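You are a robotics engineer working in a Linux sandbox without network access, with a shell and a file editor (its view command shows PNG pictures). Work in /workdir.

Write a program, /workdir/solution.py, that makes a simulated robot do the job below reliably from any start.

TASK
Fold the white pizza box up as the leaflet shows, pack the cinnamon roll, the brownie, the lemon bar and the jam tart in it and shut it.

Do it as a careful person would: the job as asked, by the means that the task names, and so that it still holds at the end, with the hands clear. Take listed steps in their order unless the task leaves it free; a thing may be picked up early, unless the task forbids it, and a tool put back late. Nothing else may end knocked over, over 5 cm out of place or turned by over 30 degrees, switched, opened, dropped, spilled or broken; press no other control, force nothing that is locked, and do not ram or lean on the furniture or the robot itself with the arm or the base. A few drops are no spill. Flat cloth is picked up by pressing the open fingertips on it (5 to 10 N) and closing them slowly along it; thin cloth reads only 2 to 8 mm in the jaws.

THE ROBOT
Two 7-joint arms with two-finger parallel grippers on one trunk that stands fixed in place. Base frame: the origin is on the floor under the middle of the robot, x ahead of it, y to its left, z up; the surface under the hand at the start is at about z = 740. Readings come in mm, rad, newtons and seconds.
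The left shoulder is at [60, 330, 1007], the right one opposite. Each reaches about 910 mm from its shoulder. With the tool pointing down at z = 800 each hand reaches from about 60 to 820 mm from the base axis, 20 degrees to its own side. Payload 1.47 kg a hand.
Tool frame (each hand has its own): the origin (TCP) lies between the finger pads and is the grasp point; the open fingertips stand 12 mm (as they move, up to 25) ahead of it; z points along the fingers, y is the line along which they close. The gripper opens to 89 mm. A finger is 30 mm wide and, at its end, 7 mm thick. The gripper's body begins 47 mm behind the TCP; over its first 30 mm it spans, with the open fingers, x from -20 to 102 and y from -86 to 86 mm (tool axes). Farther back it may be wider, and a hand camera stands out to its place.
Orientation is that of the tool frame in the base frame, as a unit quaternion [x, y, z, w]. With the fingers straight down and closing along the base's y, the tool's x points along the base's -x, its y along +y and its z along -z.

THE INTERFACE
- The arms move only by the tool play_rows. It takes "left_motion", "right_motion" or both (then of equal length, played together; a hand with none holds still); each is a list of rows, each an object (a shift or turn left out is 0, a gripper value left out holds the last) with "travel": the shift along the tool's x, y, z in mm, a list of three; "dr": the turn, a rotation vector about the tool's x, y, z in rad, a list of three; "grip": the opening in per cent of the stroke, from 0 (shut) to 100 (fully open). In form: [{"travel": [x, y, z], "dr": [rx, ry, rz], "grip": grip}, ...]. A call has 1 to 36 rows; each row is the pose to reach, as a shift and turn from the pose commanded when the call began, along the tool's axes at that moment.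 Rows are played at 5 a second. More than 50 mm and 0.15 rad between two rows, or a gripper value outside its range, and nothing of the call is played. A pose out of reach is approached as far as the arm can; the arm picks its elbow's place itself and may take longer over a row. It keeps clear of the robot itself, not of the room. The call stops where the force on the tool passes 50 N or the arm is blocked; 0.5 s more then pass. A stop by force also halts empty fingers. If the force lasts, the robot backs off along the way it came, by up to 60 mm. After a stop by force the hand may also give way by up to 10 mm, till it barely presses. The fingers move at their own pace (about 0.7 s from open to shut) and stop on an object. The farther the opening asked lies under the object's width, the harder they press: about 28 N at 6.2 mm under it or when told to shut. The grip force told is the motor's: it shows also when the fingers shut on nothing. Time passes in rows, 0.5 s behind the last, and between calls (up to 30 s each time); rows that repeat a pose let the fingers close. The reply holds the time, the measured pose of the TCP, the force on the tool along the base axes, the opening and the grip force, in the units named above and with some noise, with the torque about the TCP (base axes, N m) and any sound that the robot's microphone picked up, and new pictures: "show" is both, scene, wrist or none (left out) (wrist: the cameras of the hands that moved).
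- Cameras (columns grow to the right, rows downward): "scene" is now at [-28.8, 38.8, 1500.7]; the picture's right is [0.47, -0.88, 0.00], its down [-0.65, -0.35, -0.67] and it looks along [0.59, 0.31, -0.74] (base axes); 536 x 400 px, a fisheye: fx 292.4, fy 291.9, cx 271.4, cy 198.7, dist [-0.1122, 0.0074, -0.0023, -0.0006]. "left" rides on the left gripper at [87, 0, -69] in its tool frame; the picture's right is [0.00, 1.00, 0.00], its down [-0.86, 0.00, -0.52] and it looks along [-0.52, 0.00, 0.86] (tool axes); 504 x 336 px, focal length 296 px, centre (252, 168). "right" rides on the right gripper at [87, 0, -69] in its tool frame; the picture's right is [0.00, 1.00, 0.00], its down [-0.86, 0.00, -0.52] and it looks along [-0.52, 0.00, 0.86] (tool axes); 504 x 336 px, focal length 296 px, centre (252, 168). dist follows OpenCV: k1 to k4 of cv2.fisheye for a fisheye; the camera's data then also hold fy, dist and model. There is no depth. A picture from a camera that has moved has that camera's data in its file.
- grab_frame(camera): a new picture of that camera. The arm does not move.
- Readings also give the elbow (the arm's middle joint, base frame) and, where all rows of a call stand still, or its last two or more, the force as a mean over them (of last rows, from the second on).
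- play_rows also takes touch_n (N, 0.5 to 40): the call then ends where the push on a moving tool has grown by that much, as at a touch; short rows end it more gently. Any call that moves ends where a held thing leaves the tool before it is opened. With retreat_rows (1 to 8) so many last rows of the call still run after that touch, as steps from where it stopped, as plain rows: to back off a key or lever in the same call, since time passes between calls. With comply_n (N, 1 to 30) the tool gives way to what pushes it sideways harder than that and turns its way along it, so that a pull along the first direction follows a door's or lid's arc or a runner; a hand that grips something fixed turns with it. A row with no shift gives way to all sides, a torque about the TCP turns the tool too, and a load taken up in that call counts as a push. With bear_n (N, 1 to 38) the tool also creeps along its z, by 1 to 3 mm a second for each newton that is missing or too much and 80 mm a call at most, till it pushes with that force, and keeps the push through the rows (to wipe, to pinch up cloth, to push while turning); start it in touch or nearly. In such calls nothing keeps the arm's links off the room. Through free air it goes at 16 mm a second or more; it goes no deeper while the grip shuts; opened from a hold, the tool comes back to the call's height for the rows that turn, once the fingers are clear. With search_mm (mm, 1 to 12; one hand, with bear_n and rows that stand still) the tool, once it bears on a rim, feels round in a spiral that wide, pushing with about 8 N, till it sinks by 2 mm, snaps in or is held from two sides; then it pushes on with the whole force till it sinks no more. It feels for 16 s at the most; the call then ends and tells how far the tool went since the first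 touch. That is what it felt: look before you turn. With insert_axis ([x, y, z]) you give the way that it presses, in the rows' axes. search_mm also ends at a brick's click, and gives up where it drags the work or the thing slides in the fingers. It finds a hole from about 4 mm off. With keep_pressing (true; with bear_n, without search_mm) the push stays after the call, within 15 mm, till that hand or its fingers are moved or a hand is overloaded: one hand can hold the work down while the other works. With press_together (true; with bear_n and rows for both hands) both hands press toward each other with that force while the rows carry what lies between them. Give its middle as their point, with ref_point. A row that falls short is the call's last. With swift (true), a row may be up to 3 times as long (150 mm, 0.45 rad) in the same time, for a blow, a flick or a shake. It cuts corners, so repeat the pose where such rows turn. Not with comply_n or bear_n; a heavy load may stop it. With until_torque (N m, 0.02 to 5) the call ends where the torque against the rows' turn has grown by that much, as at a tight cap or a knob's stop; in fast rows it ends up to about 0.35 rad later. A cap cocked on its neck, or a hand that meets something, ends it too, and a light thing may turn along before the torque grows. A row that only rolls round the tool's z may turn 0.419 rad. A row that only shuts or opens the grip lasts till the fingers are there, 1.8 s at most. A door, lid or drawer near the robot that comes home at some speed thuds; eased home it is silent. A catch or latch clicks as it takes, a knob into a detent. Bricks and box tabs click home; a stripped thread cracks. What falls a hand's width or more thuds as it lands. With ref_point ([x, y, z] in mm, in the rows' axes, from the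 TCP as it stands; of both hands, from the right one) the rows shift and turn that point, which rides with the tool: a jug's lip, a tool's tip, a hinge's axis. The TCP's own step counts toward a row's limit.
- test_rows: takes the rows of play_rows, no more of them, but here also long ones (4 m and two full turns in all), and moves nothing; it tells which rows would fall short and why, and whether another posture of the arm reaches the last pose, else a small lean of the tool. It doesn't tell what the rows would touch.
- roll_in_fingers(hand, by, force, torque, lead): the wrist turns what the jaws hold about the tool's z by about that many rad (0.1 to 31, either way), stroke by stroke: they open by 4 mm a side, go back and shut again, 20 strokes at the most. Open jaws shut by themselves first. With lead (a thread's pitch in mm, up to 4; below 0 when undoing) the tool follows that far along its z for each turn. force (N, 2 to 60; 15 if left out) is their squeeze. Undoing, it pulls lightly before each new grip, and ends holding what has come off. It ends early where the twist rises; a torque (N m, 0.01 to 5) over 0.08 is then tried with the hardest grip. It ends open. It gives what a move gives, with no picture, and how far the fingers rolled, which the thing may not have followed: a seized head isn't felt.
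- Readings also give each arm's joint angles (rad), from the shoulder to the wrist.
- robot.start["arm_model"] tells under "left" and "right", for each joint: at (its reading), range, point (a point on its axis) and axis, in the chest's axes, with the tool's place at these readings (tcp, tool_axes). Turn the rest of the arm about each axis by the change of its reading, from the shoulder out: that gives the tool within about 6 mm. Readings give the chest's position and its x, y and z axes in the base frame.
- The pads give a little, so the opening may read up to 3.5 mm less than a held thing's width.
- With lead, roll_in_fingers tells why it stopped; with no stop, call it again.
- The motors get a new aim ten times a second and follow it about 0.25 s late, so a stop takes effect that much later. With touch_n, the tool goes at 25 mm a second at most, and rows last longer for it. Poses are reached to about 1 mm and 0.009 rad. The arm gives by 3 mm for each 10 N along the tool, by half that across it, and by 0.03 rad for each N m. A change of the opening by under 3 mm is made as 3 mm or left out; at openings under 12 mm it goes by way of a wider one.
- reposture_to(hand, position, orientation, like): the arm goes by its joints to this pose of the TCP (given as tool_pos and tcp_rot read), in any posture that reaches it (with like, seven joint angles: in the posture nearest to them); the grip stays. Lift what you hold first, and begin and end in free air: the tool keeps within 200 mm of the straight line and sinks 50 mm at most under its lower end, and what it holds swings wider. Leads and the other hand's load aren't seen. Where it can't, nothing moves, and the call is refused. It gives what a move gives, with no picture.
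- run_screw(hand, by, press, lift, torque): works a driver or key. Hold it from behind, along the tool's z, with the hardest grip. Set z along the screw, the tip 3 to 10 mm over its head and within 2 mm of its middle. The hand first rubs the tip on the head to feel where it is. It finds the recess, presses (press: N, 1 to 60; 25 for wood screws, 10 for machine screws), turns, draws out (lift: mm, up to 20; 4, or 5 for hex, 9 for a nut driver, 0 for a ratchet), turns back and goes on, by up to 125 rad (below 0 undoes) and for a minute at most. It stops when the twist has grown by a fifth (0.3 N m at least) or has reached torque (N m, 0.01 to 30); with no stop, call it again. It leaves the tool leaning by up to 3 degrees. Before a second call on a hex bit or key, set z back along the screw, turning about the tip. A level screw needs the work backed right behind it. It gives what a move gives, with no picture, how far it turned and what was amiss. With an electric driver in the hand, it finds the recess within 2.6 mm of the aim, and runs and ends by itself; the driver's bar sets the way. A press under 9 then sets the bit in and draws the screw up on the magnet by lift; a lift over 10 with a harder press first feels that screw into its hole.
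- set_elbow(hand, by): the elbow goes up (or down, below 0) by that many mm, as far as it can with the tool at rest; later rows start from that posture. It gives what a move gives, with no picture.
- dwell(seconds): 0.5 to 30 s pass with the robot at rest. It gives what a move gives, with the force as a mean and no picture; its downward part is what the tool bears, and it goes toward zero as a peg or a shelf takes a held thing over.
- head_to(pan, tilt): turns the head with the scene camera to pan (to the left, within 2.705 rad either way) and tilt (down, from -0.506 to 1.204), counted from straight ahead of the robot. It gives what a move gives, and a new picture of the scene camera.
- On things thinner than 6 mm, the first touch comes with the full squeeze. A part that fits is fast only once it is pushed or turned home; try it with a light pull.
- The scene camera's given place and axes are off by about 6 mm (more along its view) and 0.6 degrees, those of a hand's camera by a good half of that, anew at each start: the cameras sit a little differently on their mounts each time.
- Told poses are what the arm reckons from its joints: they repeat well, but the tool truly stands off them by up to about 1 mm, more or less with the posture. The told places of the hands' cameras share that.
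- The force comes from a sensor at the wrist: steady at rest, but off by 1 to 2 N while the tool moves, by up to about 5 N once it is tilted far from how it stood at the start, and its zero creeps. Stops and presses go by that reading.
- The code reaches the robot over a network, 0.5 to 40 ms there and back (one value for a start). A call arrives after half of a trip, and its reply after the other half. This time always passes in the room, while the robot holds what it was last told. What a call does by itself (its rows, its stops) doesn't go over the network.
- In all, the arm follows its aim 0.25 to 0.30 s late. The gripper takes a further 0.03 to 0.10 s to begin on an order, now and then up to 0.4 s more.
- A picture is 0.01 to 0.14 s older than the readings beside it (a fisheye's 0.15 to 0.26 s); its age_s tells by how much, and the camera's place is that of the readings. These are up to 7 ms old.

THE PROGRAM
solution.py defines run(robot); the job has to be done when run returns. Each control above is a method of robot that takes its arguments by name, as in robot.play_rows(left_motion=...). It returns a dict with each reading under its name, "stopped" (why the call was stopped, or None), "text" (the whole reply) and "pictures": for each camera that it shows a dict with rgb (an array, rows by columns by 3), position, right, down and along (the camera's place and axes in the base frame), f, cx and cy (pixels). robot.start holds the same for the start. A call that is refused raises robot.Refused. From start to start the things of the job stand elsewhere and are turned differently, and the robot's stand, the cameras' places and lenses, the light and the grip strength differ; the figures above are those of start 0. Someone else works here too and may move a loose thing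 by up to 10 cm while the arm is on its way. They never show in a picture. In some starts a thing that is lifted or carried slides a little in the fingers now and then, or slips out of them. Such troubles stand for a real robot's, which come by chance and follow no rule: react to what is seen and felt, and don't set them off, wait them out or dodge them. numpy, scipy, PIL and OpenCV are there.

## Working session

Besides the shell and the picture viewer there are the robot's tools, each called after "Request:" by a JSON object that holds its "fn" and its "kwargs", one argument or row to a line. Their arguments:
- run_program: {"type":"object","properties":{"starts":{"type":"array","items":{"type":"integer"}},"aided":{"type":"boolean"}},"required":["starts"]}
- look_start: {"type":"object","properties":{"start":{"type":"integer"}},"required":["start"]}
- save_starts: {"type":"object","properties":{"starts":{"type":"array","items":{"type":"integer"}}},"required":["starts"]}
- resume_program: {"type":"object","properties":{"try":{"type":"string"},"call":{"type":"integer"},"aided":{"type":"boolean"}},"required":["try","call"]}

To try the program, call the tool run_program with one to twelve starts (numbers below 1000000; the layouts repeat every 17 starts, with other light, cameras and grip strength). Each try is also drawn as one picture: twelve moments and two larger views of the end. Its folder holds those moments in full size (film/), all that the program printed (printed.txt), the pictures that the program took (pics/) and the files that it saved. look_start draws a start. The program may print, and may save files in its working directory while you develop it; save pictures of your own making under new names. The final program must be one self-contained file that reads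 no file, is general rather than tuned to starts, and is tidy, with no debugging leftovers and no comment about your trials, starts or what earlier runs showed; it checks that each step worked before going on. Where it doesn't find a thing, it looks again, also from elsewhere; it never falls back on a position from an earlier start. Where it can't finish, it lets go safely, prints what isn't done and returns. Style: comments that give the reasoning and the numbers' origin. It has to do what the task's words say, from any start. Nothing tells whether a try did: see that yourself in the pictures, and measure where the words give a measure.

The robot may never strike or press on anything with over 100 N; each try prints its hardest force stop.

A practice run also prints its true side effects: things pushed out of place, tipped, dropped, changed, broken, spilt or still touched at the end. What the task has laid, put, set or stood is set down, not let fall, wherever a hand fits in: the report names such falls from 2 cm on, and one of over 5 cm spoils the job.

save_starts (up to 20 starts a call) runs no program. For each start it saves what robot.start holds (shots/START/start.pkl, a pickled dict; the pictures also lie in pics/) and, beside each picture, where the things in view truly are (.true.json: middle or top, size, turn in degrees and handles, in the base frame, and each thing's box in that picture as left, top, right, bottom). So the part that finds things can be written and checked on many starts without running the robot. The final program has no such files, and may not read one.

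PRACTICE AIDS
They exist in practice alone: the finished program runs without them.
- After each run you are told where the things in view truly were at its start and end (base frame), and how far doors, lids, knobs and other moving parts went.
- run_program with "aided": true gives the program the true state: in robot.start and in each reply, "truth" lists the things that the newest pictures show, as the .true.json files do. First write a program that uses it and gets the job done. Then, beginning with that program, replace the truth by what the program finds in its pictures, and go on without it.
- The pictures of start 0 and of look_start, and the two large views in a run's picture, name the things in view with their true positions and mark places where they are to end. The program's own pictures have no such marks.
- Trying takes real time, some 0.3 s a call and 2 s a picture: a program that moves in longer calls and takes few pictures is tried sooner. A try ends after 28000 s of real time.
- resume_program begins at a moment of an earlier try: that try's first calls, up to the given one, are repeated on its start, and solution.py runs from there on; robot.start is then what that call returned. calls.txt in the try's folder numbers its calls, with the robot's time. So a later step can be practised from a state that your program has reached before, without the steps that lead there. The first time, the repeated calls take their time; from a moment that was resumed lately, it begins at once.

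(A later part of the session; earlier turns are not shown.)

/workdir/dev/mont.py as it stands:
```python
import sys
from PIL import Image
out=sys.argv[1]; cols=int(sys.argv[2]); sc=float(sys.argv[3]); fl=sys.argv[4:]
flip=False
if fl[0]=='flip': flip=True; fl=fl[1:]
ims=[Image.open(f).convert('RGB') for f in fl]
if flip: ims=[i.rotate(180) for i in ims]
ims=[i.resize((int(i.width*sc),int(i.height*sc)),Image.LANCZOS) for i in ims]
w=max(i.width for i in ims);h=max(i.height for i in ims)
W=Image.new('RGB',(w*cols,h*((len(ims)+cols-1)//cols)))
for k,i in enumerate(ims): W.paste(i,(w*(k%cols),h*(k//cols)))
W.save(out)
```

Request:
{"fn": "run_program", "kwargs": {
  "starts": [0,1,4,6,7,8,10,13,15,16],
  "aided": true
}}

```text
start 0: the program ran to its end; ended at 40 s after 22 calls; force stops 0; side effects: none; picture: runs/038_start0/film.png
truly, at the start (base frame, mm): white pizza box middle [463.0, 300.0, 741.0], turned -23.0 degrees; cinnamon roll middle [432.0, -30.0, 758.0], turned -29.0 degrees; white pizza box inside top [464.0, 302.0, 743.0], turned -23.0 degrees; brownie middle [454.0, -140.0, 755.0], turned -24.0 degrees; lemon bar middle [390.0, -105.0, 755.0], turned -33.0 degrees; jam tart middle [495.0, -64.0, 754.0], turned -29.0 degrees; baking tin middle [443.0, -85.0, 744.0], turned -29.0 degrees; white pizza box front wall middle [421.0, 199.0, 741.0], turned to -0.0 degrees (shut 90.0, open 0.0); white pizza box inner wall middle [400.0, 149.0, 741.0], turned to 0.0 degrees (shut 90.0, open 0.0); white pizza box wall top middle [410.0, 174.0, 741.0], turned to -0.0 degrees (shut 90.0, open 0.0); white pizza box left front ear middle [323.0, 237.0, 741.0], turned to -0.0 degrees (shut 90.0, open 0.0); white pizza box right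 front ear middle [517.0, 156.0, 741.0], turned to -0.0 degrees (shut 90.0, open 0.0); white pizza box left side middle [366.0, 341.0, 741.0], turned to 0.0 degrees (shut 90.0, open 0.0); leaflet middle [748.0, 79.0, 873.0], turned -87.0 degrees; white pizza box right side middle [560.0, 260.0, 741.0], turned to 0.0 degrees (shut 90.0, open 0.0); white pizza box back wall middle [505.0, 402.0, 741.0], turned to -0.0 degrees (shut 90.0, open 0.0)
truly, at the end (base frame, mm): white pizza box middle [463.0, 300.0, 741.0], turned -23.0 degrees; cinnamon roll middle [432.0, -30.0, 758.0], turned -29.0 degrees; white pizza box inside top [464.0, 302.0, 743.0], turned -23.0 degrees; brownie middle [454.0, -140.0, 755.0], turned -24.0 degrees; lemon bar middle [390.0, -105.0, 755.0], turned -33.0 degrees; jam tart middle [495.0, -64.0, 754.0], turned -29.0 degrees; baking tin middle [443.0, -85.0, 744.0], turned -29.0 degrees; white pizza box inner wall middle [400.0, 149.0, 741.0], turned to 0.0 degrees (shut 90.0, open 0.0); white pizza box wall top middle [410.0, 174.0, 741.0], turned to -0.0 degrees (shut 90.0, open 0.0); white pizza box right front ear middle [517.0, 156.0, 741.0], turned to -0.0 degrees (shut 90.0, open 0.0); white pizza box front wall middle [421.0, 199.0, 741.0], turned to -0.0 degrees (shut 90.0, open 0.0); white pizza box left front ear middle [323.0, 237.0, 741.0], turned to -0.0 degrees (shut 90.0, open 0.0); white pizza box right side middle [560.0, 260.0, 741.0], turned to 0.0 degrees (shut 90.0, open 0.0); white pizza box left lid wing middle [459.0, 539.0, 741.0], turned to 0.0 degrees (shut 90.0, open 0.0); white pizza box left back ear middle [408.0, 442.0, 741.0], turned to 0.0 degrees (shut 90.0, open 0.0); leaflet middle [748.0, 79.0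, 873.0], turned -87.0 degrees
truly, parts that move: white pizza box front wall turns from 90 (shut) to 0 (open) degrees: -0 at the start, -0 to -0 on the way, -0 at the end; white pizza box inner wall turns from 90 (shut) to 0 (open) degrees: 0 at the start, 0 to 0 on the way, 0 at the end; white pizza box wall top turns from 90 (shut) to 0 (open) degrees: -0 at the start, -0 to -0 on the way, -0 at the end; white pizza box left front ear turns from 90 (shut) to 0 (open) degrees: -0 at the start, -0 to -0 on the way, -0 at the end; white pizza box right front ear turns from 90 (shut) to 0 (open) degrees: -0 at the start, -0 to -0 on the way, -0 at the end; white pizza box left side turns from 90 (shut) to 0 (open) degrees: 0 at the start, 0 to 0 on the way, 0 at the end; white pizza box right side turns from 90 (shut) to 0 (open) degrees: 0 at the start, 0 to 0 on the way, 0 at the end; white pizza box back wall turns from 90 (shut) to 0 (open) degrees: -0 at the start, -0 to -0 on the way, -0 at the end

start 1: the program ran to its end; ended at 40 s after 22 calls; force stops 0; side effects: none; picture: runs/038_start1/film.png
truly, at the start (base frame, mm): white pizza box middle [413.0, 235.0, 741.0], turned 20.0 degrees; cinnamon roll middle [455.0, -134.0, 758.0], turned 86.0 degrees; white pizza box inside top [413.0, 237.0, 743.0], turned 20.0 degrees; brownie middle [545.0, -67.0, 755.0], turned 91.0 degrees; lemon bar middle [541.0, -139.0, 755.0], turned 82.0 degrees; jam tart middle [459.0, -62.0, 754.0], turned 86.0 degrees; leaflet middle [727.0, 359.0, 873.0], turned -98.0 degrees; white pizza box right back ear middle [474.0, 374.0, 741.0], turned to 0.0 degrees (shut 90.0, open 0.0); baking tin middle [500.0, -100.0, 744.0], turned 86.0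 degrees; white pizza box right side middle [512.0, 271.0, 741.0], turned to 0.0 degrees (shut 90.0, open 0.0); white pizza box right lid wing middle [427.0, 473.0, 741.0], turned to 0.0 degrees (shut 90.0, open 0.0); white pizza box back wall middle [375.0, 338.0, 741.0], turned to -0.0 degrees (shut 90.0, open 0.0); white pizza box right front ear middle [551.0, 166.0, 741.0], turned to -0.0 degrees (shut 90.0, open 0.0); white pizza box inner wall middle [470.0, 81.0, 741.0], turned to 0.0 degrees (shut 90.0, open 0.0); white pizza box lid middle [339.0, 437.0, 741.0], turned to 0.0 degrees (shut 90.0, open 0.0); white pizza box front wall middle [451.0, 131.0, 741.0], turned to -0.0 degrees (shut 90.0, open 0.0)
truly, at the end (base frame, mm): white pizza box middle [413.0, 235.0, 741.0], turned 20.0 degrees; cinnamon roll middle [455.0, -134.0, 758.0], turned 86.0 degrees; white pizza box inside top [413.0, 237.0, 743.0], turned 20.0 degrees; brownie middle [545.0, -67.0, 755.0], turned 91.0 degrees; lemon bar middle [541.0, -139.0, 755.0], turned 82.0 degrees; jam tart middle [459.0, -62.0, 754.0], turned 86.0 degrees; baking tin middle [500.0, -100.0, 744.0], turned 86.0 degrees; white pizza box inner wall middle [470.0, 81.0, 741.0], turned to 0.0 degrees (shut 90.0, open 0.0); white pizza box wall top middle [461.0, 106.0, 741.0], turned to -0.0 degrees (shut 90.0, open 0.0); white pizza box left front ear middle [354.0, 93.0, 741.0], turned to -0.0 degrees (shut 90.0, open 0.0); white pizza box front wall middle [451.0, 131.0, 741.0], turned to -0.0 degrees (shut 90.0, open 0.0); white pizza box lid flap middle [304.0, 531.0, 741.0], turned to 0.0 degrees (shut 90.0, open 0.0); white pizza box right front ear middle [551.0, 166.0, 741.0], turned to -0.0 degrees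 (shut 90.0, open 0.0); white pizza box lid middle [339.0, 437.0, 741.0], turned to 0.0 degrees (shut 90.0, open 0.0); white pizza box right lid wing middle [427.0, 473.0, 741.0], turned to 0.0 degrees (shut 90.0, open 0.0); white pizza box left side middle [315.0, 199.0, 741.0], turned to 0.0 degrees (shut 90.0, open 0.0)
truly, parts that move: white pizza box right back ear turns from 90 (shut) to 0 (open) degrees: 0 at the start, 0 to 0 on the way, 0 at the end; white pizza box right side turns from 90 (shut) to 0 (open) degrees: 0 at the start, 0 to 0 on the way, 0 at the end; white pizza box right lid wing turns from 90 (shut) to 0 (open) degrees: 0 at the start, 0 to 0 on the way, 0 at the end; white pizza box back wall turns from 90 (shut) to 0 (open) degrees: -0 at the start, -0 to -0 on the way, -0 at the end; white pizza box right front ear turns from 90 (shut) to 0 (open) degrees: -0 at the start, -0 to -0 on the way, -0 at the end; white pizza box inner wall turns from 90 (shut) to 0 (open) degrees: 0 at the start, 0 to 0 on the way, 0 at the end; white pizza box lid turns from 90 (shut) to 0 (open) degrees: 0 at the start, 0 to 0 on the way, 0 at the end; white pizza box front wall turns from 90 (shut) to 0 (open) degrees: -0 at the start, -0 to -0 on the way, -0 at the end

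start 4: the program ran to its end; ended at 43 s after 22 calls; force stops 0; side effects: none; picture: runs/038_start4/film.png
truly, at the start (base frame, mm): white pizza box middle [411.0, 188.0, 741.0], turned 171.0 degrees; cinnamon roll middle [561.0, -176.0, 758.0], turned 3.0 degrees; white pizza box inside top [411.0, 186.0, 743.0], turned 171.0 degrees; brownie middle [637.0, -258.0, 755.0], turned 8.0 degrees; lemon bar middle [566.0, -262.0, 755.0], turned -1.0 degrees; jam tart middle [633.0, -172.0, 754.0], turned 3.0 degrees; baking tin middle [599.0, -217.0, 744.0], turned 3.0 degrees; white pizza box back wall middle [394.0, 79.0, 741.0], turned to -0.0 degrees (shut 90.0, open 0.0); white pizza box left side middle [515.0, 171.0, 741.0], turned to 0.0 degrees (shut 90.0, open 0.0); white pizza box left back ear middle [498.0, 63.0, 741.0], turned to 0.0 degrees (shut 90.0, open 0.0); white pizza box right side middle [307.0, 204.0, 741.0], turned to -0.0 degrees (shut 90.0, open 0.0); white pizza box right back ear middle [290.0, 96.0, 741.0], turned to 0.0 degrees (shut 90.0, open 0.0); white pizza box front wall middle [429.0, 297.0, 741.0], turned to -0.0 degrees (shut 90.0, open 0.0); white pizza box lid middle [377.0, -25.0, 741.0], turned to -0.0 degrees (shut 90.0, open 0.0); white pizza box left lid wing middle [471.0, -43.0, 741.0], turned to 0.0 degrees (shut 90.0, open 0.0); white pizza box left front ear middle [533.0, 282.0, 741.0], turned to -0.0 degrees (shut 90.0, open 0.0)
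truly, at the end (base frame, mm): white pizza box middle [411.0, 188.0, 741.0], turned 171.0 degrees; cinnamon roll middle [561.0, -176.0, 758.0], turned 3.0 degrees; white pizza box inside top [411.0, 186.0, 743.0], turned 171.0 degrees; brownie middle [637.0, -258.0, 755.0], turned 8.0 degrees; lemon bar middle [566.0, -262.0, 755.0], turned -1.0 degrees; jam tart middle [633.0, -172.0, 754.0], turned 3.0 degrees; white pizza box left lid wing middle [471.0, -43.0, 741.0], turned to 0.0 degrees (shut 90.0, open 0.0); baking tin middle [599.0, -217.0, 744.0], turned 3.0 degrees; white pizza box lid flap middle [362.0, -124.0, 741.0], turned to 0.0 degrees (shut 90.0, open 0.0); white pizza box left back ear middle [498.0, 63.0, 741.0], turned to 0.0 degrees (shut 90.0, open 0.0); white pizza box lid middle [377.0, -25.0, 741.0], turned to -0.0 degrees (shut 90.0, open 0.0); white pizza box back wall middle [394.0, 79.0, 741.0], turned to -0.0 degrees (shut 90.0, open 0.0); white pizza box right lid wing middle [283.0, -13.0, 741.0], turned to 0.0 degrees (shut 90.0, open 0.0); white pizza box left side middle [515.0, 171.0, 741.0], turned to 0.0 degrees (shut 90.0, open 0.0); white pizza box right back ear middle [290.0, 96.0, 741.0], turned to 0.0 degrees (shut 90.0, open 0.0); white pizza box inner wall middle [437.0, 349.0, 741.0], turned to 0.0 degrees (shut 90.0, open 0.0)
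truly, parts that move: white pizza box back wall turns from 90 (shut) to 0 (open) degrees: -0 at the start, -0 to -0 on the way, -0 at the end; white pizza box left side turns from 90 (shut) to 0 (open) degrees: 0 at the start, 0 to 0 on the way, 0 at the end; white pizza box left back ear turns from 90 (shut) to 0 (open) degrees: 0 at the start, 0 to 0 on the way, 0 at the end; white pizza box right side turns from 90 (shut) to 0 (open) degrees: -0 at the start, -0 to -0 on the way, -0 at the end; white pizza box right back ear turns from 90 (shut) to 0 (open) degrees: 0 at the start, 0 to 0 on the way, 0 at the end; white pizza box front wall turns from 90 (shut) to 0 (open) degrees: -0 at the start, -0 to -0 on the way, -0 at the end; white pizza box lid turns from 90 (shut) to 0 (open) degrees: -0 at the start, -0 to -0 on the way, -0 at the end; white pizza box left lid wing turns from 90 (shut) to 0 (open) degrees: 0 at the start, 0 to 0 on the way, 0 at the end

start 6: the program crashed; ended at 8 s after 3 calls; force stops 0; side effects: none; picture: runs/038_start6/film.png
truly, at the start (base frame, mm): white pizza box middle [481.0, 61.0, 741.0], turned 5.0 degrees; cinnamon roll middle [597.0, -190.0, 758.0], turned -67.0 degrees; white pizza box inside top [481.0, 62.0, 743.0], turned 5.0 degrees; brownie middle [545.0, -290.0, 755.0], turned -62.0 degrees; lemon bar middle [517.0, -224.0, 755.0], turned -71.0 degrees; jam tart middle [624.0, -257.0, 754.0], turned -67.0 degrees; white pizza box back wall middle [471.0, 171.0, 741.0], turned to -0.0 degrees (shut 90.0, open 0.0); white pizza box left side middle [377.0, 51.0, 741.0], turned to 0.0 degrees (shut 90.0, open 0.0); white pizza box left back ear middle [367.0, 160.0, 741.0], turned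 to 0.0 degrees (shut 90.0, open 0.0); white pizza box right side middle [586.0, 70.0, 741.0], turned to 0.0 degrees (shut 90.0, open 0.0); white pizza box front wall middle [491.0, -49.0, 741.0], turned to -0.0 degrees (shut 90.0, open 0.0); white pizza box right back ear middle [576.0, 179.0, 741.0], turned to 0.0 degrees (shut 90.0, open 0.0); white pizza box left front ear middle [387.0, -61.0, 741.0], turned to -0.0 degrees (shut 90.0, open 0.0); white pizza box wall top middle [494.0, -76.0, 741.0], turned to -0.0 degrees (shut 90.0, open 0.0); white pizza box lid middle [462.0, 275.0, 741.0], turned to 0.0 degrees (shut 90.0, open 0.0); white pizza box right front ear middle [596.0, -42.0, 741.0], turned to -0.0 degrees (shut 90.0, open 0.0)
truly, at the end (base frame, mm): white pizza box middle [481.0, 61.0, 741.0], turned 5.0 degrees; cinnamon roll middle [597.0, -190.0, 758.0], turned -67.0 degrees; white pizza box inside top [481.0, 62.0, 743.0], turned 5.0 degrees; brownie middle [545.0, -290.0, 755.0], turned -62.0 degrees; lemon bar middle [517.0, -224.0, 755.0], turned -71.0 degrees; jam tart middle [624.0, -257.0, 754.0], turned -67.0 degrees; white pizza box lid flap middle [453.0, 375.0, 741.0], turned to 0.0 degrees (shut 90.0, open 0.0); baking tin middle [571.0, -240.0, 744.0], turned -67.0 degrees; white pizza box left lid wing middle [367.0, 270.0, 741.0], turned to 0.0 degrees (shut 90.0, open 0.0); white pizza box lid middle [462.0, 275.0, 741.0], turned to 0.0 degrees (shut 90.0, open 0.0); white pizza box inner wall middle [496.0, -102.0, 741.0], turned to 0.0 degrees (shut 90.0, open 0.0); white pizza box left front ear middle [387.0, -61.0, 741.0], turned to -0.0 degrees (shut 90.0, open 0.0)
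truly, parts that move: white pizza box back wall turns from 90 (shut) to 0 (open) degrees: -0 at the start, -0 to -0 on the way, -0 at the end; white pizza box left side turns from 90 (shut) to 0 (open) degrees: 0 at the start, 0 to 0 on the way, 0 at the end; white pizza box left back ear turns from 90 (shut) to 0 (open) degrees: 0 at the start, 0 to 0 on the way, 0 at the end; white pizza box right side turns from 90 (shut) to 0 (open) degrees: 0 at the start, 0 to 0 on the way, 0 at the end; white pizza box front wall turns from 90 (shut) to 0 (open) degrees: -0 at the start, -0 to -0 on the way, -0 at the end; white pizza box right back ear turns from 90 (shut) to 0 (open) degrees: 0 at the start, 0 to 0 on the way, 0 at the end; white pizza box left front ear turns from 90 (shut) to 0 (open) degrees: -0 at the start, -0 to -0 on the way, -0 at the end; white pizza box wall top turns from 90 (shut) to 0 (open) degrees: -0 at the start, -0 to -0 on the way, -0 at the end
Traceback (most recent call last):
  File "solution.py", line 376, in run
    B=true_frame(); print(B.origin,B.yaw)
                          ^^^^^^^^
AttributeError: 'NoneType' object has no attribute 'origin'

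start 7: the program ran to its end; ended at 39 s after 22 calls; force stops 0; side effects: none; picture: runs/038_start7/film.png
truly, at the start (base frame, mm): white pizza box middle [512.0, 219.0, 741.0], turned 51.0 degrees; cinnamon roll middle [588.0, -63.0, 758.0], turned -18.0 degrees; white pizza box inside top [511.0, 220.0, 743.0], turned 51.0 degrees; brownie middle [630.0, -167.0, 755.0], turned -13.0 degrees; lemon bar middle [562.0, -145.0, 755.0], turned -22.0 degrees; jam tart middle [657.0, -85.0, 754.0], turned -18.0 degrees; white pizza box back wall middle [426.0, 288.0, 741.0], turned to -0.0 degrees (shut 90.0, open 0.0); white pizza box left back ear middle [361.0, 205.0, 741.0], turned to 0.0 degrees (shut 90.0, open 0.0); white pizza box left side middle [447.0, 137.0, 741.0], turned to 0.0 degrees (shut 90.0, open 0.0); white pizza box right back ear middle [492.0, 369.0, 741.0], turned to 0.0 degrees (shut 90.0, open 0.0); white pizza box right side middle [578.0, 301.0, 741.0], turned to -0.0 degrees (shut 90.0, open 0.0); white pizza box lid middle [344.0, 353.0, 741.0], turned to -0.0 degrees (shut 90.0, open 0.0); baking tin middle [609.0, -115.0, 744.0], turned -18.0 degrees; white pizza box left lid wing middle [282.0, 281.0, 741.0], turned to 0.0 degrees (shut 90.0, open 0.0); white pizza box right lid wing middle [401.0, 429.0, 741.0], turned to 0.0 degrees (shut 90.0, open 0.0); white pizza box front wall middle [599.0, 150.0, 741.0], turned to -0.0 degrees (shut 90.0, open 0.0)
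truly, at the end (base frame, mm): white pizza box middle [512.0, 219.0, 741.0], turned 51.0 degrees; cinnamon roll middle [588.0, -63.0, 758.0], turned -18.0 degrees; white pizza box inside top [511.0, 220.0, 743.0], turned 51.0 degrees; brownie middle [630.0, -167.0, 755.0], turned -13.0 degrees; lemon bar middle [562.0, -145.0, 755.0], turned -22.0 degrees; jam tart middle [657.0, -85.0, 754.0], turned -18.0 degrees; white pizza box left front ear middle [535.0, 66.0, 741.0], turned to -0.0 degrees (shut 90.0, open 0.0); baking tin middle [609.0, -115.0, 744.0], turned -18.0 degrees; white pizza box inner wall middle [640.0, 116.0, 741.0], turned to 0.0 degrees (shut 90.0, open 0.0); white pizza box wall top middle [620.0, 133.0, 741.0], turned to 0.0 degrees (shut 90.0, open 0.0); white pizza box front wall middle [599.0, 150.0, 741.0], turned to -0.0 degrees (shut 90.0, open 0.0); white pizza box left side middle [447.0, 137.0, 741.0], turned to 0.0 degrees (shut 90.0, open 0.0); white pizza box right front ear middle [666.0, 230.0, 741.0], turned to -0.0 degrees (shut 90.0, open 0.0); white pizza box left back ear middle [361.0, 205.0, 741.0], turned to 0.0 degrees (shut 90.0, open 0.0); white pizza box right lid wing middle [401.0, 429.0, 741.0], turned to 0.0 degrees (shut 90.0, open 0.0); white pizza box lid flap middle [266.0, 416.0, 741.0], turned to -0.0 degrees (shut 90.0, open 0.0)
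truly, parts that move: white pizza box back wall turns from 90 (shut) to 0 (open) degrees: -0 at the start, -0 to -0 on the way, -0 at the end; white pizza box left back ear turns from 90 (shut) to 0 (open) degrees: 0 at the start, 0 to 0 on the way, 0 at the end; white pizza box left side turns from 90 (shut) to 0 (open) degrees: 0 at the start, 0 to 0 on the way, 0 at the end; white pizza box right back ear turns from 90 (shut) to 0 (open) degrees: 0 at the start, 0 to 0 on the way, 0 at the end; white pizza box right side turns from 90 (shut) to 0 (open) degrees: -0 at the start, -0 to -0 on the way, -0 at the end; white pizza box lid turns from 90 (shut) to 0 (open) degrees: -0 at the start, -0 to -0 on the way, -0 at the end; white pizza box left lid wing turns from 90 (shut) to 0 (open) degrees: 0 at the start, 0 to 0 on the way, 0 at the end; white pizza box right lid wing turns from 90 (shut) to 0 (open) degrees: 0 at the start, 0 to 0 on the way, 0 at the end

start 8: the program ran to its end; ended at 41 s after 22 calls; force stops 0; side effects: none; picture: runs/038_start8/film.png
truly, at the start (base frame, mm): white pizza box middle [425.0, 164.0, 741.0], turned -29.0 degrees; cinnamon roll middle [427.0, -193.0, 758.0], turned 128.0 degrees; white pizza box inside top [426.0, 165.0, 743.0], turned -29.0 degrees; brownie middle [451.0, -83.0, 755.0], turned 133.0 degrees; lemon bar middle [495.0, -140.0, 755.0], turned 124.0 degrees; jam tart middle [383.0, -136.0, 754.0], turned 128.0 degrees; white pizza box right side middle [517.0, 112.0, 741.0], turned to 0.0 degrees (shut 90.0, open 0.0); baking tin middle [439.0, -138.0, 744.0], turned 128.0 degrees; white pizza box front wall middle [371.0, 67.0, 741.0], turned to -0.0 degrees (shut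 90.0, open 0.0); white pizza box back wall middle [479.0, 260.0, 741.0], turned to -0.0 degrees (shut 90.0, open 0.0); white pizza box left side middle [334.0, 215.0, 741.0], turned to 0.0 degrees (shut 90.0, open 0.0); white pizza box wall top middle [358.0, 44.0, 741.0], turned to -0.0 degrees (shut 90.0, open 0.0); white pizza box right front ear middle [462.0, 14.0, 741.0], turned to -0.0 degrees (shut 90.0, open 0.0); white pizza box right back ear middle [570.0, 208.0, 741.0], turned to 0.0 degrees (shut 90.0, open 0.0); white pizza box inner wall middle [345.0, 21.0, 741.0], turned to 0.0 degrees (shut 90.0, open 0.0); white pizza box left front ear middle [279.0, 117.0, 741.0], turned to -0.0 degrees (shut 90.0, open 0.0)
truly, at the end (base frame, mm): white pizza box middle [425.0, 164.0, 741.0], turned -29.0 degrees; cinnamon roll middle [427.0, -193.0, 758.0], turned 128.0 degrees; white pizza box inside top [426.0, 165.0, 743.0], turned -29.0 degrees; brownie middle [451.0, -83.0, 755.0], turned 133.0 degrees; lemon bar middle [495.0, -140.0, 755.0], turned 124.0 degrees; jam tart middle [383.0, -136.0, 754.0], turned 128.0 degrees; baking tin middle [439.0, -138.0, 744.0], turned 128.0 degrees; white pizza box right front ear middle [462.0, 14.0, 741.0], turned to -0.0 degrees (shut 90.0, open 0.0); white pizza box inner wall middle [345.0, 21.0, 741.0], turned to 0.0 degrees (shut 90.0, open 0.0); white pizza box wall top middle [358.0, 44.0, 741.0], turned to -0.0 degrees (shut 90.0, open 0.0); white pizza box front wall middle [371.0, 67.0, 741.0], turned to -0.0 degrees (shut 90.0, open 0.0); white pizza box right side middle [517.0, 112.0, 741.0], turned to 0.0 degrees (shut 90.0, open 0.0); white pizza box left front ear middle [279.0, 117.0, 741.0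], turned to -0.0 degrees (shut 90.0, open 0.0); white pizza box left lid wing middle [449.0, 401.0, 741.0], turned to 0.0 degrees (shut 90.0, open 0.0); white pizza box left side middle [334.0, 215.0, 741.0], turned to 0.0 degrees (shut 90.0, open 0.0); white pizza box left back ear middle [388.0, 311.0, 741.0], turned to 0.0 degrees (shut 90.0, open 0.0)
truly, parts that move: white pizza box right side turns from 90 (shut) to 0 (open) degrees: 0 at the start, 0 to 0 on the way, 0 at the end; white pizza box front wall turns from 90 (shut) to 0 (open) degrees: -0 at the start, -0 to -0 on the way, -0 at the end; white pizza box back wall turns from 90 (shut) to 0 (open) degrees: -0 at the start, -0 to -0 on the way, -0 at the end; white pizza box left side turns from 90 (shut) to 0 (open) degrees: 0 at the start, 0 to 0 on the way, 0 at the end; white pizza box wall top turns from 90 (shut) to 0 (open) degrees: -0 at the start, -0 to -0 on the way, -0 at the end; white pizza box right front ear turns from 90 (shut) to 0 (open) degrees: -0 at the start, -0 to -0 on the way, -0 at the end; white pizza box right back ear turns from 90 (shut) to 0 (open) degrees: 0 at the start, 0 to 0 on the way, 0 at the end; white pizza box inner wall turns from 90 (shut) to 0 (open) degrees: 0 at the start, 0 to 0 on the way, 0 at the end

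start 10: the program ran to its end; ended at 41 s after 22 calls; force stops 0; side effects: none; picture: runs/038_start10/film.png
truly, at the start (base frame, mm): white pizza box middle [371.0, 221.0, 741.0], turned -39.0 degrees; cinnamon roll middle [408.0, -97.0, 758.0], turned -46.0 degrees; white pizza box inside top [373.0, 223.0, 743.0], turned -39.0 degrees; brownie middle [395.0, -209.0, 755.0], turned -41.0 degrees; lemon bar middle [346.0, -157.0, 755.0], turned -50.0 degrees; jam tart middle [457.0, -149.0, 754.0], turned -46.0 degrees; baking tin middle [402.0, -153.0, 744.0], turned -46.0 degrees; white pizza box right front ear middle [382.0, 68.0, 741.0], turned to -0.0 degrees (shut 90.0, open 0.0); white pizza box right side middle [453.0, 155.0, 741.0], turned to 0.0 degrees (shut 90.0, open 0.0); white pizza box right back ear middle [522.0, 240.0, 741.0], turned to 0.0 degrees (shut 90.0, open 0.0); white pizza box back wall middle [441.0, 307.0, 741.0], turned to -0.0 degrees (shut 90.0, open 0.0); white pizza box front wall middle [302.0, 136.0, 741.0], turned to -0.0 degrees (shut 90.0, open 0.0); white pizza box wall top middle [285.0, 115.0, 741.0], turned to -0.0 degrees (shut 90.0, open 0.0); white pizza box left side middle [290.0, 288.0, 741.0], turned to 0.0 degrees (shut 90.0, open 0.0); white pizza box inner wall middle [268.0, 94.0, 741.0], turned to 0.0 degrees (shut 90.0, open 0.0); white pizza box left back ear middle [359.0, 373.0, 741.0], turned to 0.0 degrees (shut 90.0, open 0.0)
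truly, at the end (base frame, mm): white pizza box middle [371.0, 221.0, 741.0], turned -39.0 degrees; cinnamon roll middle [408.0, -97.0, 758.0], turned -46.0 degrees; white pizza box inside top [373.0, 223.0, 743.0], turned -39.0 degrees; brownie middle [395.0, -209.0, 755.0], turned -41.0 degrees; lemon bar middle [346.0, -157.0, 755.0], turned -50.0 degrees; jam tart middle [457.0, -149.0, 754.0], turned -46.0 degrees; white pizza box right front ear middle [382.0, 68.0, 741.0], turned to -0.0 degrees (shut 90.0, open 0.0); baking tin middle [402.0, -153.0, 744.0], turned -46.0 degrees; white pizza box inner wall middle [268.0, 94.0, 741.0], turned to 0.0 degrees (shut 90.0, open 0.0); white pizza box wall top middle [285.0, 115.0, 741.0], turned to -0.0 degrees (shut 90.0, open 0.0); white pizza box front wall middle [302.0, 136.0, 741.0], turned to -0.0 degrees (shut 90.0, open 0.0); white pizza box right side middle [453.0, 155.0, 741.0], turned to 0.0 degrees (shut 90.0, open 0.0); white pizza box left front ear middle [219.0, 200.0, 741.0], turned to -0.0 degrees (shut 90.0, open 0.0); white pizza box left lid wing middle [435.0, 451.0, 741.0], turned to 0.0 degrees (shut 90.0, open 0.0); white pizza box right back ear middle [522.0, 240.0, 741.0], turned to 0.0 degrees (shut 90.0, open 0.0); white pizza box left back ear middle [359.0, 373.0, 741.0], turned to 0.0 degrees (shut 90.0, open 0.0)
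truly, parts that move: white pizza box right front ear turns from 90 (shut) to 0 (open) degrees: -0 at the start, -0 to -0 on the way, -0 at the end; white pizza box right side turns from 90 (shut) to 0 (open) degrees: 0 at the start, 0 to 0 on the way, 0 at the end; white pizza box right back ear turns from 90 (shut) to 0 (open) degrees: 0 at the start, 0 to 0 on the way, 0 at the end; white pizza box back wall turns from 90 (shut) to 0 (open) degrees: -0 at the start, -0 to -0 on the way, -0 at the end; white pizza box front wall turns from 90 (shut) to 0 (open) degrees: -0 at the start, -0 to -0 on the way, -0 at the end; white pizza box wall top turns from 90 (shut) to 0 (open) degrees: -0 at the start, -0 to -0 on the way, -0 at the end; white pizza box left side turns from 90 (shut) to 0 (open) degrees: 0 at the start, 0 to 0 on the way, 0 at the end; white pizza box inner wall turns from 90 (shut) to 0 (open) degrees: 0 at the start, 0 to 0 on the way, 0 at the end

start 13: the program crashed; ended at 8 s after 3 calls; force stops 0; side effects: none; picture: runs/038_start13/film.png
truly, at the start (base frame, mm): white pizza box middle [347.0, 82.0, 741.0], turned 15.0 degrees; cinnamon roll middle [441.0, -254.0, 758.0], turned -40.0 degrees; white pizza box inside top [347.0, 84.0, 743.0], turned 15.0 degrees; brownie middle [441.0, -366.0, 755.0], turned -35.0 degrees; lemon bar middle [386.0, -320.0, 755.0], turned -44.0 degrees; jam tart middle [496.0, -300.0, 754.0], turned -40.0 degrees; baking tin middle [441.0, -310.0, 744.0], turned -40.0 degrees; white pizza box front wall middle [375.0, -24.0, 741.0], turned to -0.0 degrees (shut 90.0, open 0.0); white pizza box right side middle [449.0, 109.0, 741.0], turned to -0.0 degrees (shut 90.0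, open 0.0); white pizza box wall top middle [382.0, -50.0, 741.0], turned to -0.0 degrees (shut 90.0, open 0.0); white pizza box right front ear middle [478.0, 0.0, 741.0], turned to -0.0 degrees (shut 90.0, open 0.0); white pizza box inner wall middle [389.0, -76.0, 741.0], turned to -0.0 degrees (shut 90.0, open 0.0); white pizza box left side middle [246.0, 56.0, 741.0], turned to -0.0 degrees (shut 90.0, open 0.0); white pizza box back wall middle [319.0, 189.0, 741.0], turned to -0.0 degrees (shut 90.0, open 0.0); white pizza box left front ear middle [274.0, -53.0, 741.0], turned to -0.0 degrees (shut 90.0, open 0.0); white pizza box right back ear middle [421.0, 215.0, 741.0], turned to 0.0 degrees (shut 90.0, open 0.0)
truly, at the end (base frame, mm): white pizza box middle [347.0, 82.0, 741.0], turned 15.0 degrees; cinnamon roll middle [441.0, -254.0, 758.0], turned -40.0 degrees; white pizza box inside top [347.0, 84.0, 743.0], turned 15.0 degrees; brownie middle [441.0, -366.0, 755.0], turned -35.0 degrees; lemon bar middle [386.0, -320.0, 755.0], turned -44.0 degrees; jam tart middle [496.0, -300.0, 754.0], turned -40.0 degrees; baking tin middle [441.0, -310.0, 744.0], turned -40.0 degrees; white pizza box lid flap middle [267.0, 388.0, 741.0], turned to 0.0 degrees (shut 90.0, open 0.0); white pizza box right lid wing middle [384.0, 318.0, 741.0], turned to 0.0 degrees (shut 90.0, open 0.0); white pizza box lid middle [293.0, 291.0, 741.0], turned to -0.0 degrees (shut 90.0, open 0.0); white pizza box left lid wing middle [200.0, 269.0, 741.0], turned to 0.0 degrees (shut 90.0, open 0.0); white pizza box inner wall middle [389.0, -76.0, 741.0], turned to -0.0 degrees (shut 90.0, open 0.0)
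truly, parts that move: white pizza box front wall turns from 90 (shut) to 0 (open) degrees: -0 at the start, -0 to -0 on the way, -0 at the end; white pizza box right side turns from 90 (shut) to 0 (open) degrees: -0 at the start, -0 to -0 on the way, -0 at the end; white pizza box wall top turns from 90 (shut) to 0 (open) degrees: -0 at the start, -0 to -0 on the way, -0 at the end; white pizza box right front ear turns from 90 (shut) to 0 (open) degrees: -0 at the start, -0 to -0 on the way, -0 at the end; white pizza box inner wall turns from 90 (shut) to 0 (open) degrees: -0 at the start, -0 to -0 on the way, -0 at the end; white pizza box left side turns from 90 (shut) to 0 (open) degrees: -0 at the start, -0 to -0 on the way, -0 at the end; white pizza box back wall turns from 90 (shut) to 0 (open) degrees: -0 at the start, -0 to -0 on the way, -0 at the end; white pizza box left front ear turns from 90 (shut) to 0 (open) degrees: -0 at the start, -0 to -0 on the way, -0 at the end
Traceback (most recent call last):
  File "solution.py", line 376, in run
    B=true_frame(); print(B.origin,B.yaw)
                          ^^^^^^^^
AttributeError: 'NoneType' object has no attribute 'origin'

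start 15: the program ran to its end; ended at 29 s after 16 calls; force stops 0; side effects: none; picture: runs/038_start15/film.png
truly, at the start (base frame, mm): white pizza box middle [462.0, 350.0, 741.0], turned -41.0 degrees; cinnamon roll middle [586.0, -79.0, 758.0], turned 125.0 degrees; white pizza box inside top [463.0, 351.0, 743.0], turned -41.0 degrees; brownie middle [616.0, 30.0, 755.0], turned 130.0 degrees; lemon bar middle [657.0, -29.0, 755.0], turned 121.0 degrees; jam tart middle [545.0, -20.0, 754.0], turned 125.0 degrees; baking tin middle [601.0, -25.0, 744.0], turned 125.0 degrees; white pizza box front wall middle [391.0, 266.0, 741.0], turned to -0.0 degrees (shut 90.0, open 0.0); white pizza box wall top middle [373.0, 246.0, 741.0], turned to -0.0 degrees (shut 90.0, open 0.0); white pizza box right side middle [542.0, 282.0, 741.0], turned to 0.0 degrees (shut 90.0, open 0.0); white pizza box right front ear middle [469.0, 196.0, 741.0], turned to -0.0 degrees (shut 90.0, open 0.0); white pizza box inner wall middle [356.0, 226.0, 741.0], turned to 0.0 degrees (shut 90.0, open 0.0); white pizza box left side middle [383.0, 419.0, 741.0], turned to 0.0 degrees (shut 90.0, open 0.0); white pizza box left front ear middle [309.0, 333.0, 741.0], turned to -0.0 degrees (shut 90.0, open 0.0); white pizza box back wall middle [534.0, 434.0, 741.0], turned to -0.0 degrees (shut 90.0, open 0.0); white pizza box right back ear middle [613.0, 365.0, 741.0], turned to 0.0 degrees (shut 90.0, open 0.0)
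truly, at the end (base frame, mm): white pizza box middle [462.0, 350.0, 741.0], turned -41.0 degrees; cinnamon roll middle [586.0, -79.0, 758.0], turned 125.0 degrees; white pizza box inside top [463.0, 351.0, 743.0], turned -41.0 degrees; brownie middle [616.0, 30.0, 755.0], turned 130.0 degrees; lemon bar middle [657.0, -29.0, 755.0], turned 121.0 degrees; jam tart middle [545.0, -20.0, 754.0], turned 125.0 degrees; baking tin middle [601.0, -25.0, 744.0], turned 125.0 degrees; white pizza box right front ear middle [469.0, 196.0, 741.0], turned to -0.0 degrees (shut 90.0, open 0.0); white pizza box left back ear middle [454.0, 502.0, 741.0], turned to 0.0 degrees (shut 90.0, open 0.0); white pizza box left side middle [383.0, 419.0, 741.0], turned to 0.0 degrees (shut 90.0, open 0.0); white pizza box right side middle [542.0, 282.0, 741.0], turned to 0.0 degrees (shut 90.0, open 0.0); white pizza box inner wall middle [356.0, 226.0, 741.0], turned to 0.0 degrees (shut 90.0, open 0.0); white pizza box wall top middle [373.0, 246.0, 741.0], turned to -0.0 degrees (shut 90.0, open 0.0); white pizza box left lid wing middle [532.0, 578.0, 741.0], turned to 0.0 degrees (shut 90.0, open 0.0); white pizza box front wall middle [391.0, 266.0, 741.0], turned to -0.0 degrees (shut 90.0, open 0.0); white pizza box left front ear middle [309.0, 333.0, 741.0], turned to -0.0 degrees (shut 90.0, open 0.0)
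truly, parts that move: white pizza box front wall turns from 90 (shut) to 0 (open) degrees: -0 at the start, -0 to -0 on the way, -0 at the end; white pizza box wall top turns from 90 (shut) to 0 (open) degrees: -0 at the start, -0 to -0 on the way, -0 at the end; white pizza box right side turns from 90 (shut) to 0 (open) degrees: 0 at the start, 0 to 0 on the way, 0 at the end; white pizza box right front ear turns from 90 (shut) to 0 (open) degrees: -0 at the start, -0 to -0 on the way, -0 at the end; white pizza box inner wall turns from 90 (shut) to 0 (open) degrees: 0 at the start, 0 to 0 on the way, 0 at the end; white pizza box left side turns from 90 (shut) to 0 (open) degrees: 0 at the start, 0 to 0 on the way, 0 at the end; white pizza box left front ear turns from 90 (shut) to 0 (open) degrees: -0 at the start, -0 to -0 on the way, -0 at the end; white pizza box back wall turns from 90 (shut) to 0 (open) degrees: -0 at the start, -0 to -0 on the way, -0 at the end

start 16: the program ran to its end; ended at 41 s after 22 calls; force stops 0; side effects: none; picture: runs/038_start16/film.png
truly, at the start (base frame, mm): white pizza box middle [518.0, 208.0, 741.0], turned 49.0 degrees; cinnamon roll middle [570.0, -223.0, 758.0], turned 88.0 degrees; white pizza box inside top [517.0, 209.0, 743.0], turned 49.0 degrees; brownie middle [658.0, -154.0, 755.0], turned 93.0 degrees; lemon bar middle [656.0, -226.0, 755.0], turned 84.0 degrees; jam tart middle [572.0, -151.0, 754.0], turned 88.0 degrees; baking tin middle [614.0, -189.0, 744.0], turned 88.0 degrees; white pizza box left back ear middle [367.0, 201.0, 741.0], turned to 0.0 degrees (shut 90.0, open 0.0); white pizza box left side middle [449.0, 129.0, 741.0], turned to 0.0 degrees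 (shut 90.0, open 0.0); white pizza box back wall middle [435.0, 281.0, 741.0], turned to -0.0 degrees (shut 90.0, open 0.0); white pizza box left lid wing middle [291.0, 280.0, 741.0], turned to 0.0 degrees (shut 90.0, open 0.0); white pizza box lid middle [356.0, 350.0, 741.0], turned to -0.0 degrees (shut 90.0, open 0.0); white pizza box left front ear middle [534.0, 55.0, 741.0], turned to -0.0 degrees (shut 90.0, open 0.0); white pizza box right back ear middle [505.0, 359.0, 741.0], turned to 0.0 degrees (shut 90.0, open 0.0); white pizza box front wall middle [601.0, 135.0, 741.0], turned to -0.0 degrees (shut 90.0, open 0.0); white pizza box right side middle [588.0, 287.0, 741.0], turned to -0.0 degrees (shut 90.0, open 0.0)
truly, at the end (base frame, mm): white pizza box middle [518.0, 208.0, 741.0], turned 49.0 degrees; cinnamon roll middle [570.0, -223.0, 758.0], turned 88.0 degrees; white pizza box inside top [517.0, 209.0, 743.0], turned 49.0 degrees; brownie middle [658.0, -154.0, 755.0], turned 93.0 degrees; lemon bar middle [656.0, -226.0, 755.0], turned 84.0 degrees; jam tart middle [572.0, -151.0, 754.0], turned 88.0 degrees; baking tin middle [614.0, -189.0, 744.0], turned 88.0 degrees; white pizza box left front ear middle [534.0, 55.0, 741.0], turned to -0.0 degrees (shut 90.0, open 0.0); white pizza box inner wall middle [641.0, 100.0, 741.0], turned to 0.0 degrees (shut 90.0, open 0.0); white pizza box wall top middle [621.0, 118.0, 741.0], turned to -0.0 degrees (shut 90.0, open 0.0); white pizza box lid flap middle [281.0, 416.0, 741.0], turned to -0.0 degrees (shut 90.0, open 0.0); white pizza box front wall middle [601.0, 135.0, 741.0], turned to -0.0 degrees (shut 90.0, open 0.0); white pizza box right lid wing middle [417.0, 424.0, 741.0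], turned to 0.0 degrees (shut 90.0, open 0.0); white pizza box left side middle [449.0, 129.0, 741.0], turned to 0.0 degrees (shut 90.0, open 0.0); white pizza box lid middle [356.0, 350.0, 741.0], turned to -0.0 degrees (shut 90.0, open 0.0); white pizza box right back ear middle [505.0, 359.0, 741.0], turned to 0.0 degrees (shut 90.0, open 0.0)
truly, parts that move: white pizza box left back ear turns from 90 (shut) to 0 (open) degrees: 0 at the start, 0 to 0 on the way, 0 at the end; white pizza box left side turns from 90 (shut) to 0 (open) degrees: 0 at the start, 0 to 0 on the way, 0 at the end; white pizza box back wall turns from 90 (shut) to 0 (open) degrees: -0 at the start, -0 to -0 on the way, -0 at the end; white pizza box left lid wing turns from 90 (shut) to 0 (open) degrees: 0 at the start, 0 to 0 on the way, 0 at the end; white pizza box lid turns from 90 (shut) to 0 (open) degrees: -0 at the start, -0 to -0 on the way, -0 at the end; white pizza box left front ear turns from 90 (shut) to 0 (open) degrees: -0 at the start, -0 to -0 on the way, -0 at the end; white pizza box right back ear turns from 90 (shut) to 0 (open) degrees: 0 at the start, 0 to 0 on the way, 0 at the end; white pizza box front wall turns from 90 (shut) to 0 (open) degrees: -0 at the start, -0 to -0 on the way, -0 at the end
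```

```bash
cd /workdir; for d in runs/03[89]* runs/04*; do echo $d; cat $d/log.txt | cut -c1-200; done; ls runs/038*/pics
```

```text
runs/038_start0
[462.8 300.2 740. ] -22.775244330804348
runs/038_start1
[413.2 234.8 740. ] 20.29283208174216
runs/038_start10
[371.2 221.5 740. ] -39.142223761546624
runs/038_start13
runs/038_start15
[462.2 350.  740. ] -40.51765417291613
unreachable right (30, -100) -180
unreachable right (0, 0) -90
unreachable right (0, -200) -270
runs/038_start16
[518.1 208.  740. ] 48.751729070525975
runs/038_start4
[411.  187.8 740. ] 170.64702074990674
runs/038_start6
runs/038_start7
[512.2 218.8 740. ] 51.13222249767931
runs/038_start8
[425.2 163.5 740. ] -29.291775776550267
runs/04*
runs/038_start0/pics:
000_left.json
000_left.png
000_right.json
000_right.png
000_scene.json
000_scene.png
004_scene.json
004_scene.png
006_left.json
006_left.png
008_left.json
008_left.png
011_left.json
011_left.png
015_right.json
015_right.png
017_right.json
017_right.png
020_right.json
020_right.png
022_right.json
022_right.png
024_right.json
024_right.png
027_right.json
027_right.png

runs/038_start1/pics:
000_left.json
000_left.png
000_right.json
000_right.png
000_scene.json
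000_scene.png
004_scene.json
004_scene.png
006_left.json
006_left.png
009_left.json
009_left.png
012_left.json
012_left.png
016_right.json
016_right.png
018_right.json
018_right.png
021_right.json
021_right.png
023_right.json
023_right.png
025_right.json
025_right.png
028_right.json
028_right.png

runs/038_start10/pics:
000_left.json
000_left.png
000_right.json
000_right.png
000_scene.json
000_scene.png
004_scene.json
004_scene.png
006_left.json
006_left.png
009_left.json
009_left.png
012_left.json
012_left.png
016_right.json
016_right.png
018_right.json
018_right.png
021_right.json
021_right.png
023_right.json
023_right.png
025_right.json
025_right.png
028_right.json
028_right.png

runs/038_start13/pics:
000_left.json
000_left.png
000_right.json
000_right.png
000_scene.json
000_scene.png
004_scene.json
004_scene.png

runs/038_start15/pics:
000_left.json
000_left.png
000_right.json
000_right.png
000_scene.json
000_scene.png
004_scene.json
004_scene.png
006_left.json
006_left.png
008_left.json
008_left.png
011_left.json
011_left.png
015_right.json
015_right.png
017_right.json
017_right.png
019_right.json
019_right.png

runs/038_start16/pics:
000_left.json
000_left.png
000_right.json
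000_right.png
000_scene.json
000_scene.png
004_scene.json
004_scene.png
006_left.json
006_left.png
009_left.json
009_left.png
012_left.json
012_left.png
016_right.json
016_right.png
018_right.json
018_right.png
021_right.json
021_right.png
023_right.json
023_right.png
025_right.json
025_right.png
028_right.json
028_right.png

runs/038_start4/pics:
000_left.json
000_left.png
000_right.json
000_right.png
000_scene.json
000_scene.png
004_scene.json
004_scene.png
006_left.json
006_left.png
009_left.json
009_left.png
012_left.json
012_left.png
016_right.json
016_right.png
018_right.json
018_right.png
021_right.json
021_right.png
023_right.json
023_right.png
025_right.json
025_right.png
028_right.json
028_right.png

runs/038_start6/pics:
000_left.json
000_left.png
000_right.json
000_right.png
000_scene.json
000_scene.png
004_scene.json
004_scene.png

runs/038_start7/pics:
000_left.json
000_left.png
000_right.json
000_right.png
000_scene.json
000_scene.png
004_scene.json
004_scene.png
006_left.json
006_left.png
009_left.json
009_left.png
012_left.json
012_left.png
016_right.json
016_right.png
018_right.json
018_right.png
021_right.json
021_right.png
023_right.json
023_right.png
025_right.json
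025_right.png
028_right.json
028_right.png

runs/038_start8/pics:
000_left.json
000_left.png
000_right.json
000_right.png
000_scene.json
000_scene.png
004_scene.json
004_scene.png
006_left.json
006_left.png
009_left.json
009_left.png
012_left.json
012_left.png
016_right.json
016_right.png
018_right.json
018_right.png
021_right.json
021_right.png
023_right.json
023_right.png
025_right.json
025_right.png
028_right.json
028_right.pngcat: runs/038_start13/log.txt: No such file or directory
cat: runs/038_start6/log.txt: No such file or directory
cat: 'runs/04*/log.txt': No such file or directory
```

```bash
cd /workdir; python3 dev/mont.py dev/a.png 3 1 runs/038_start{0,4,6,7,13,15}/pics/004_scene.png;  python3 dev/mont.py dev/b.png 3 1 $(ls runs/038_start4/pics/0{0[5-9],[12]?}_*.png)
```

```text
(no output)
```

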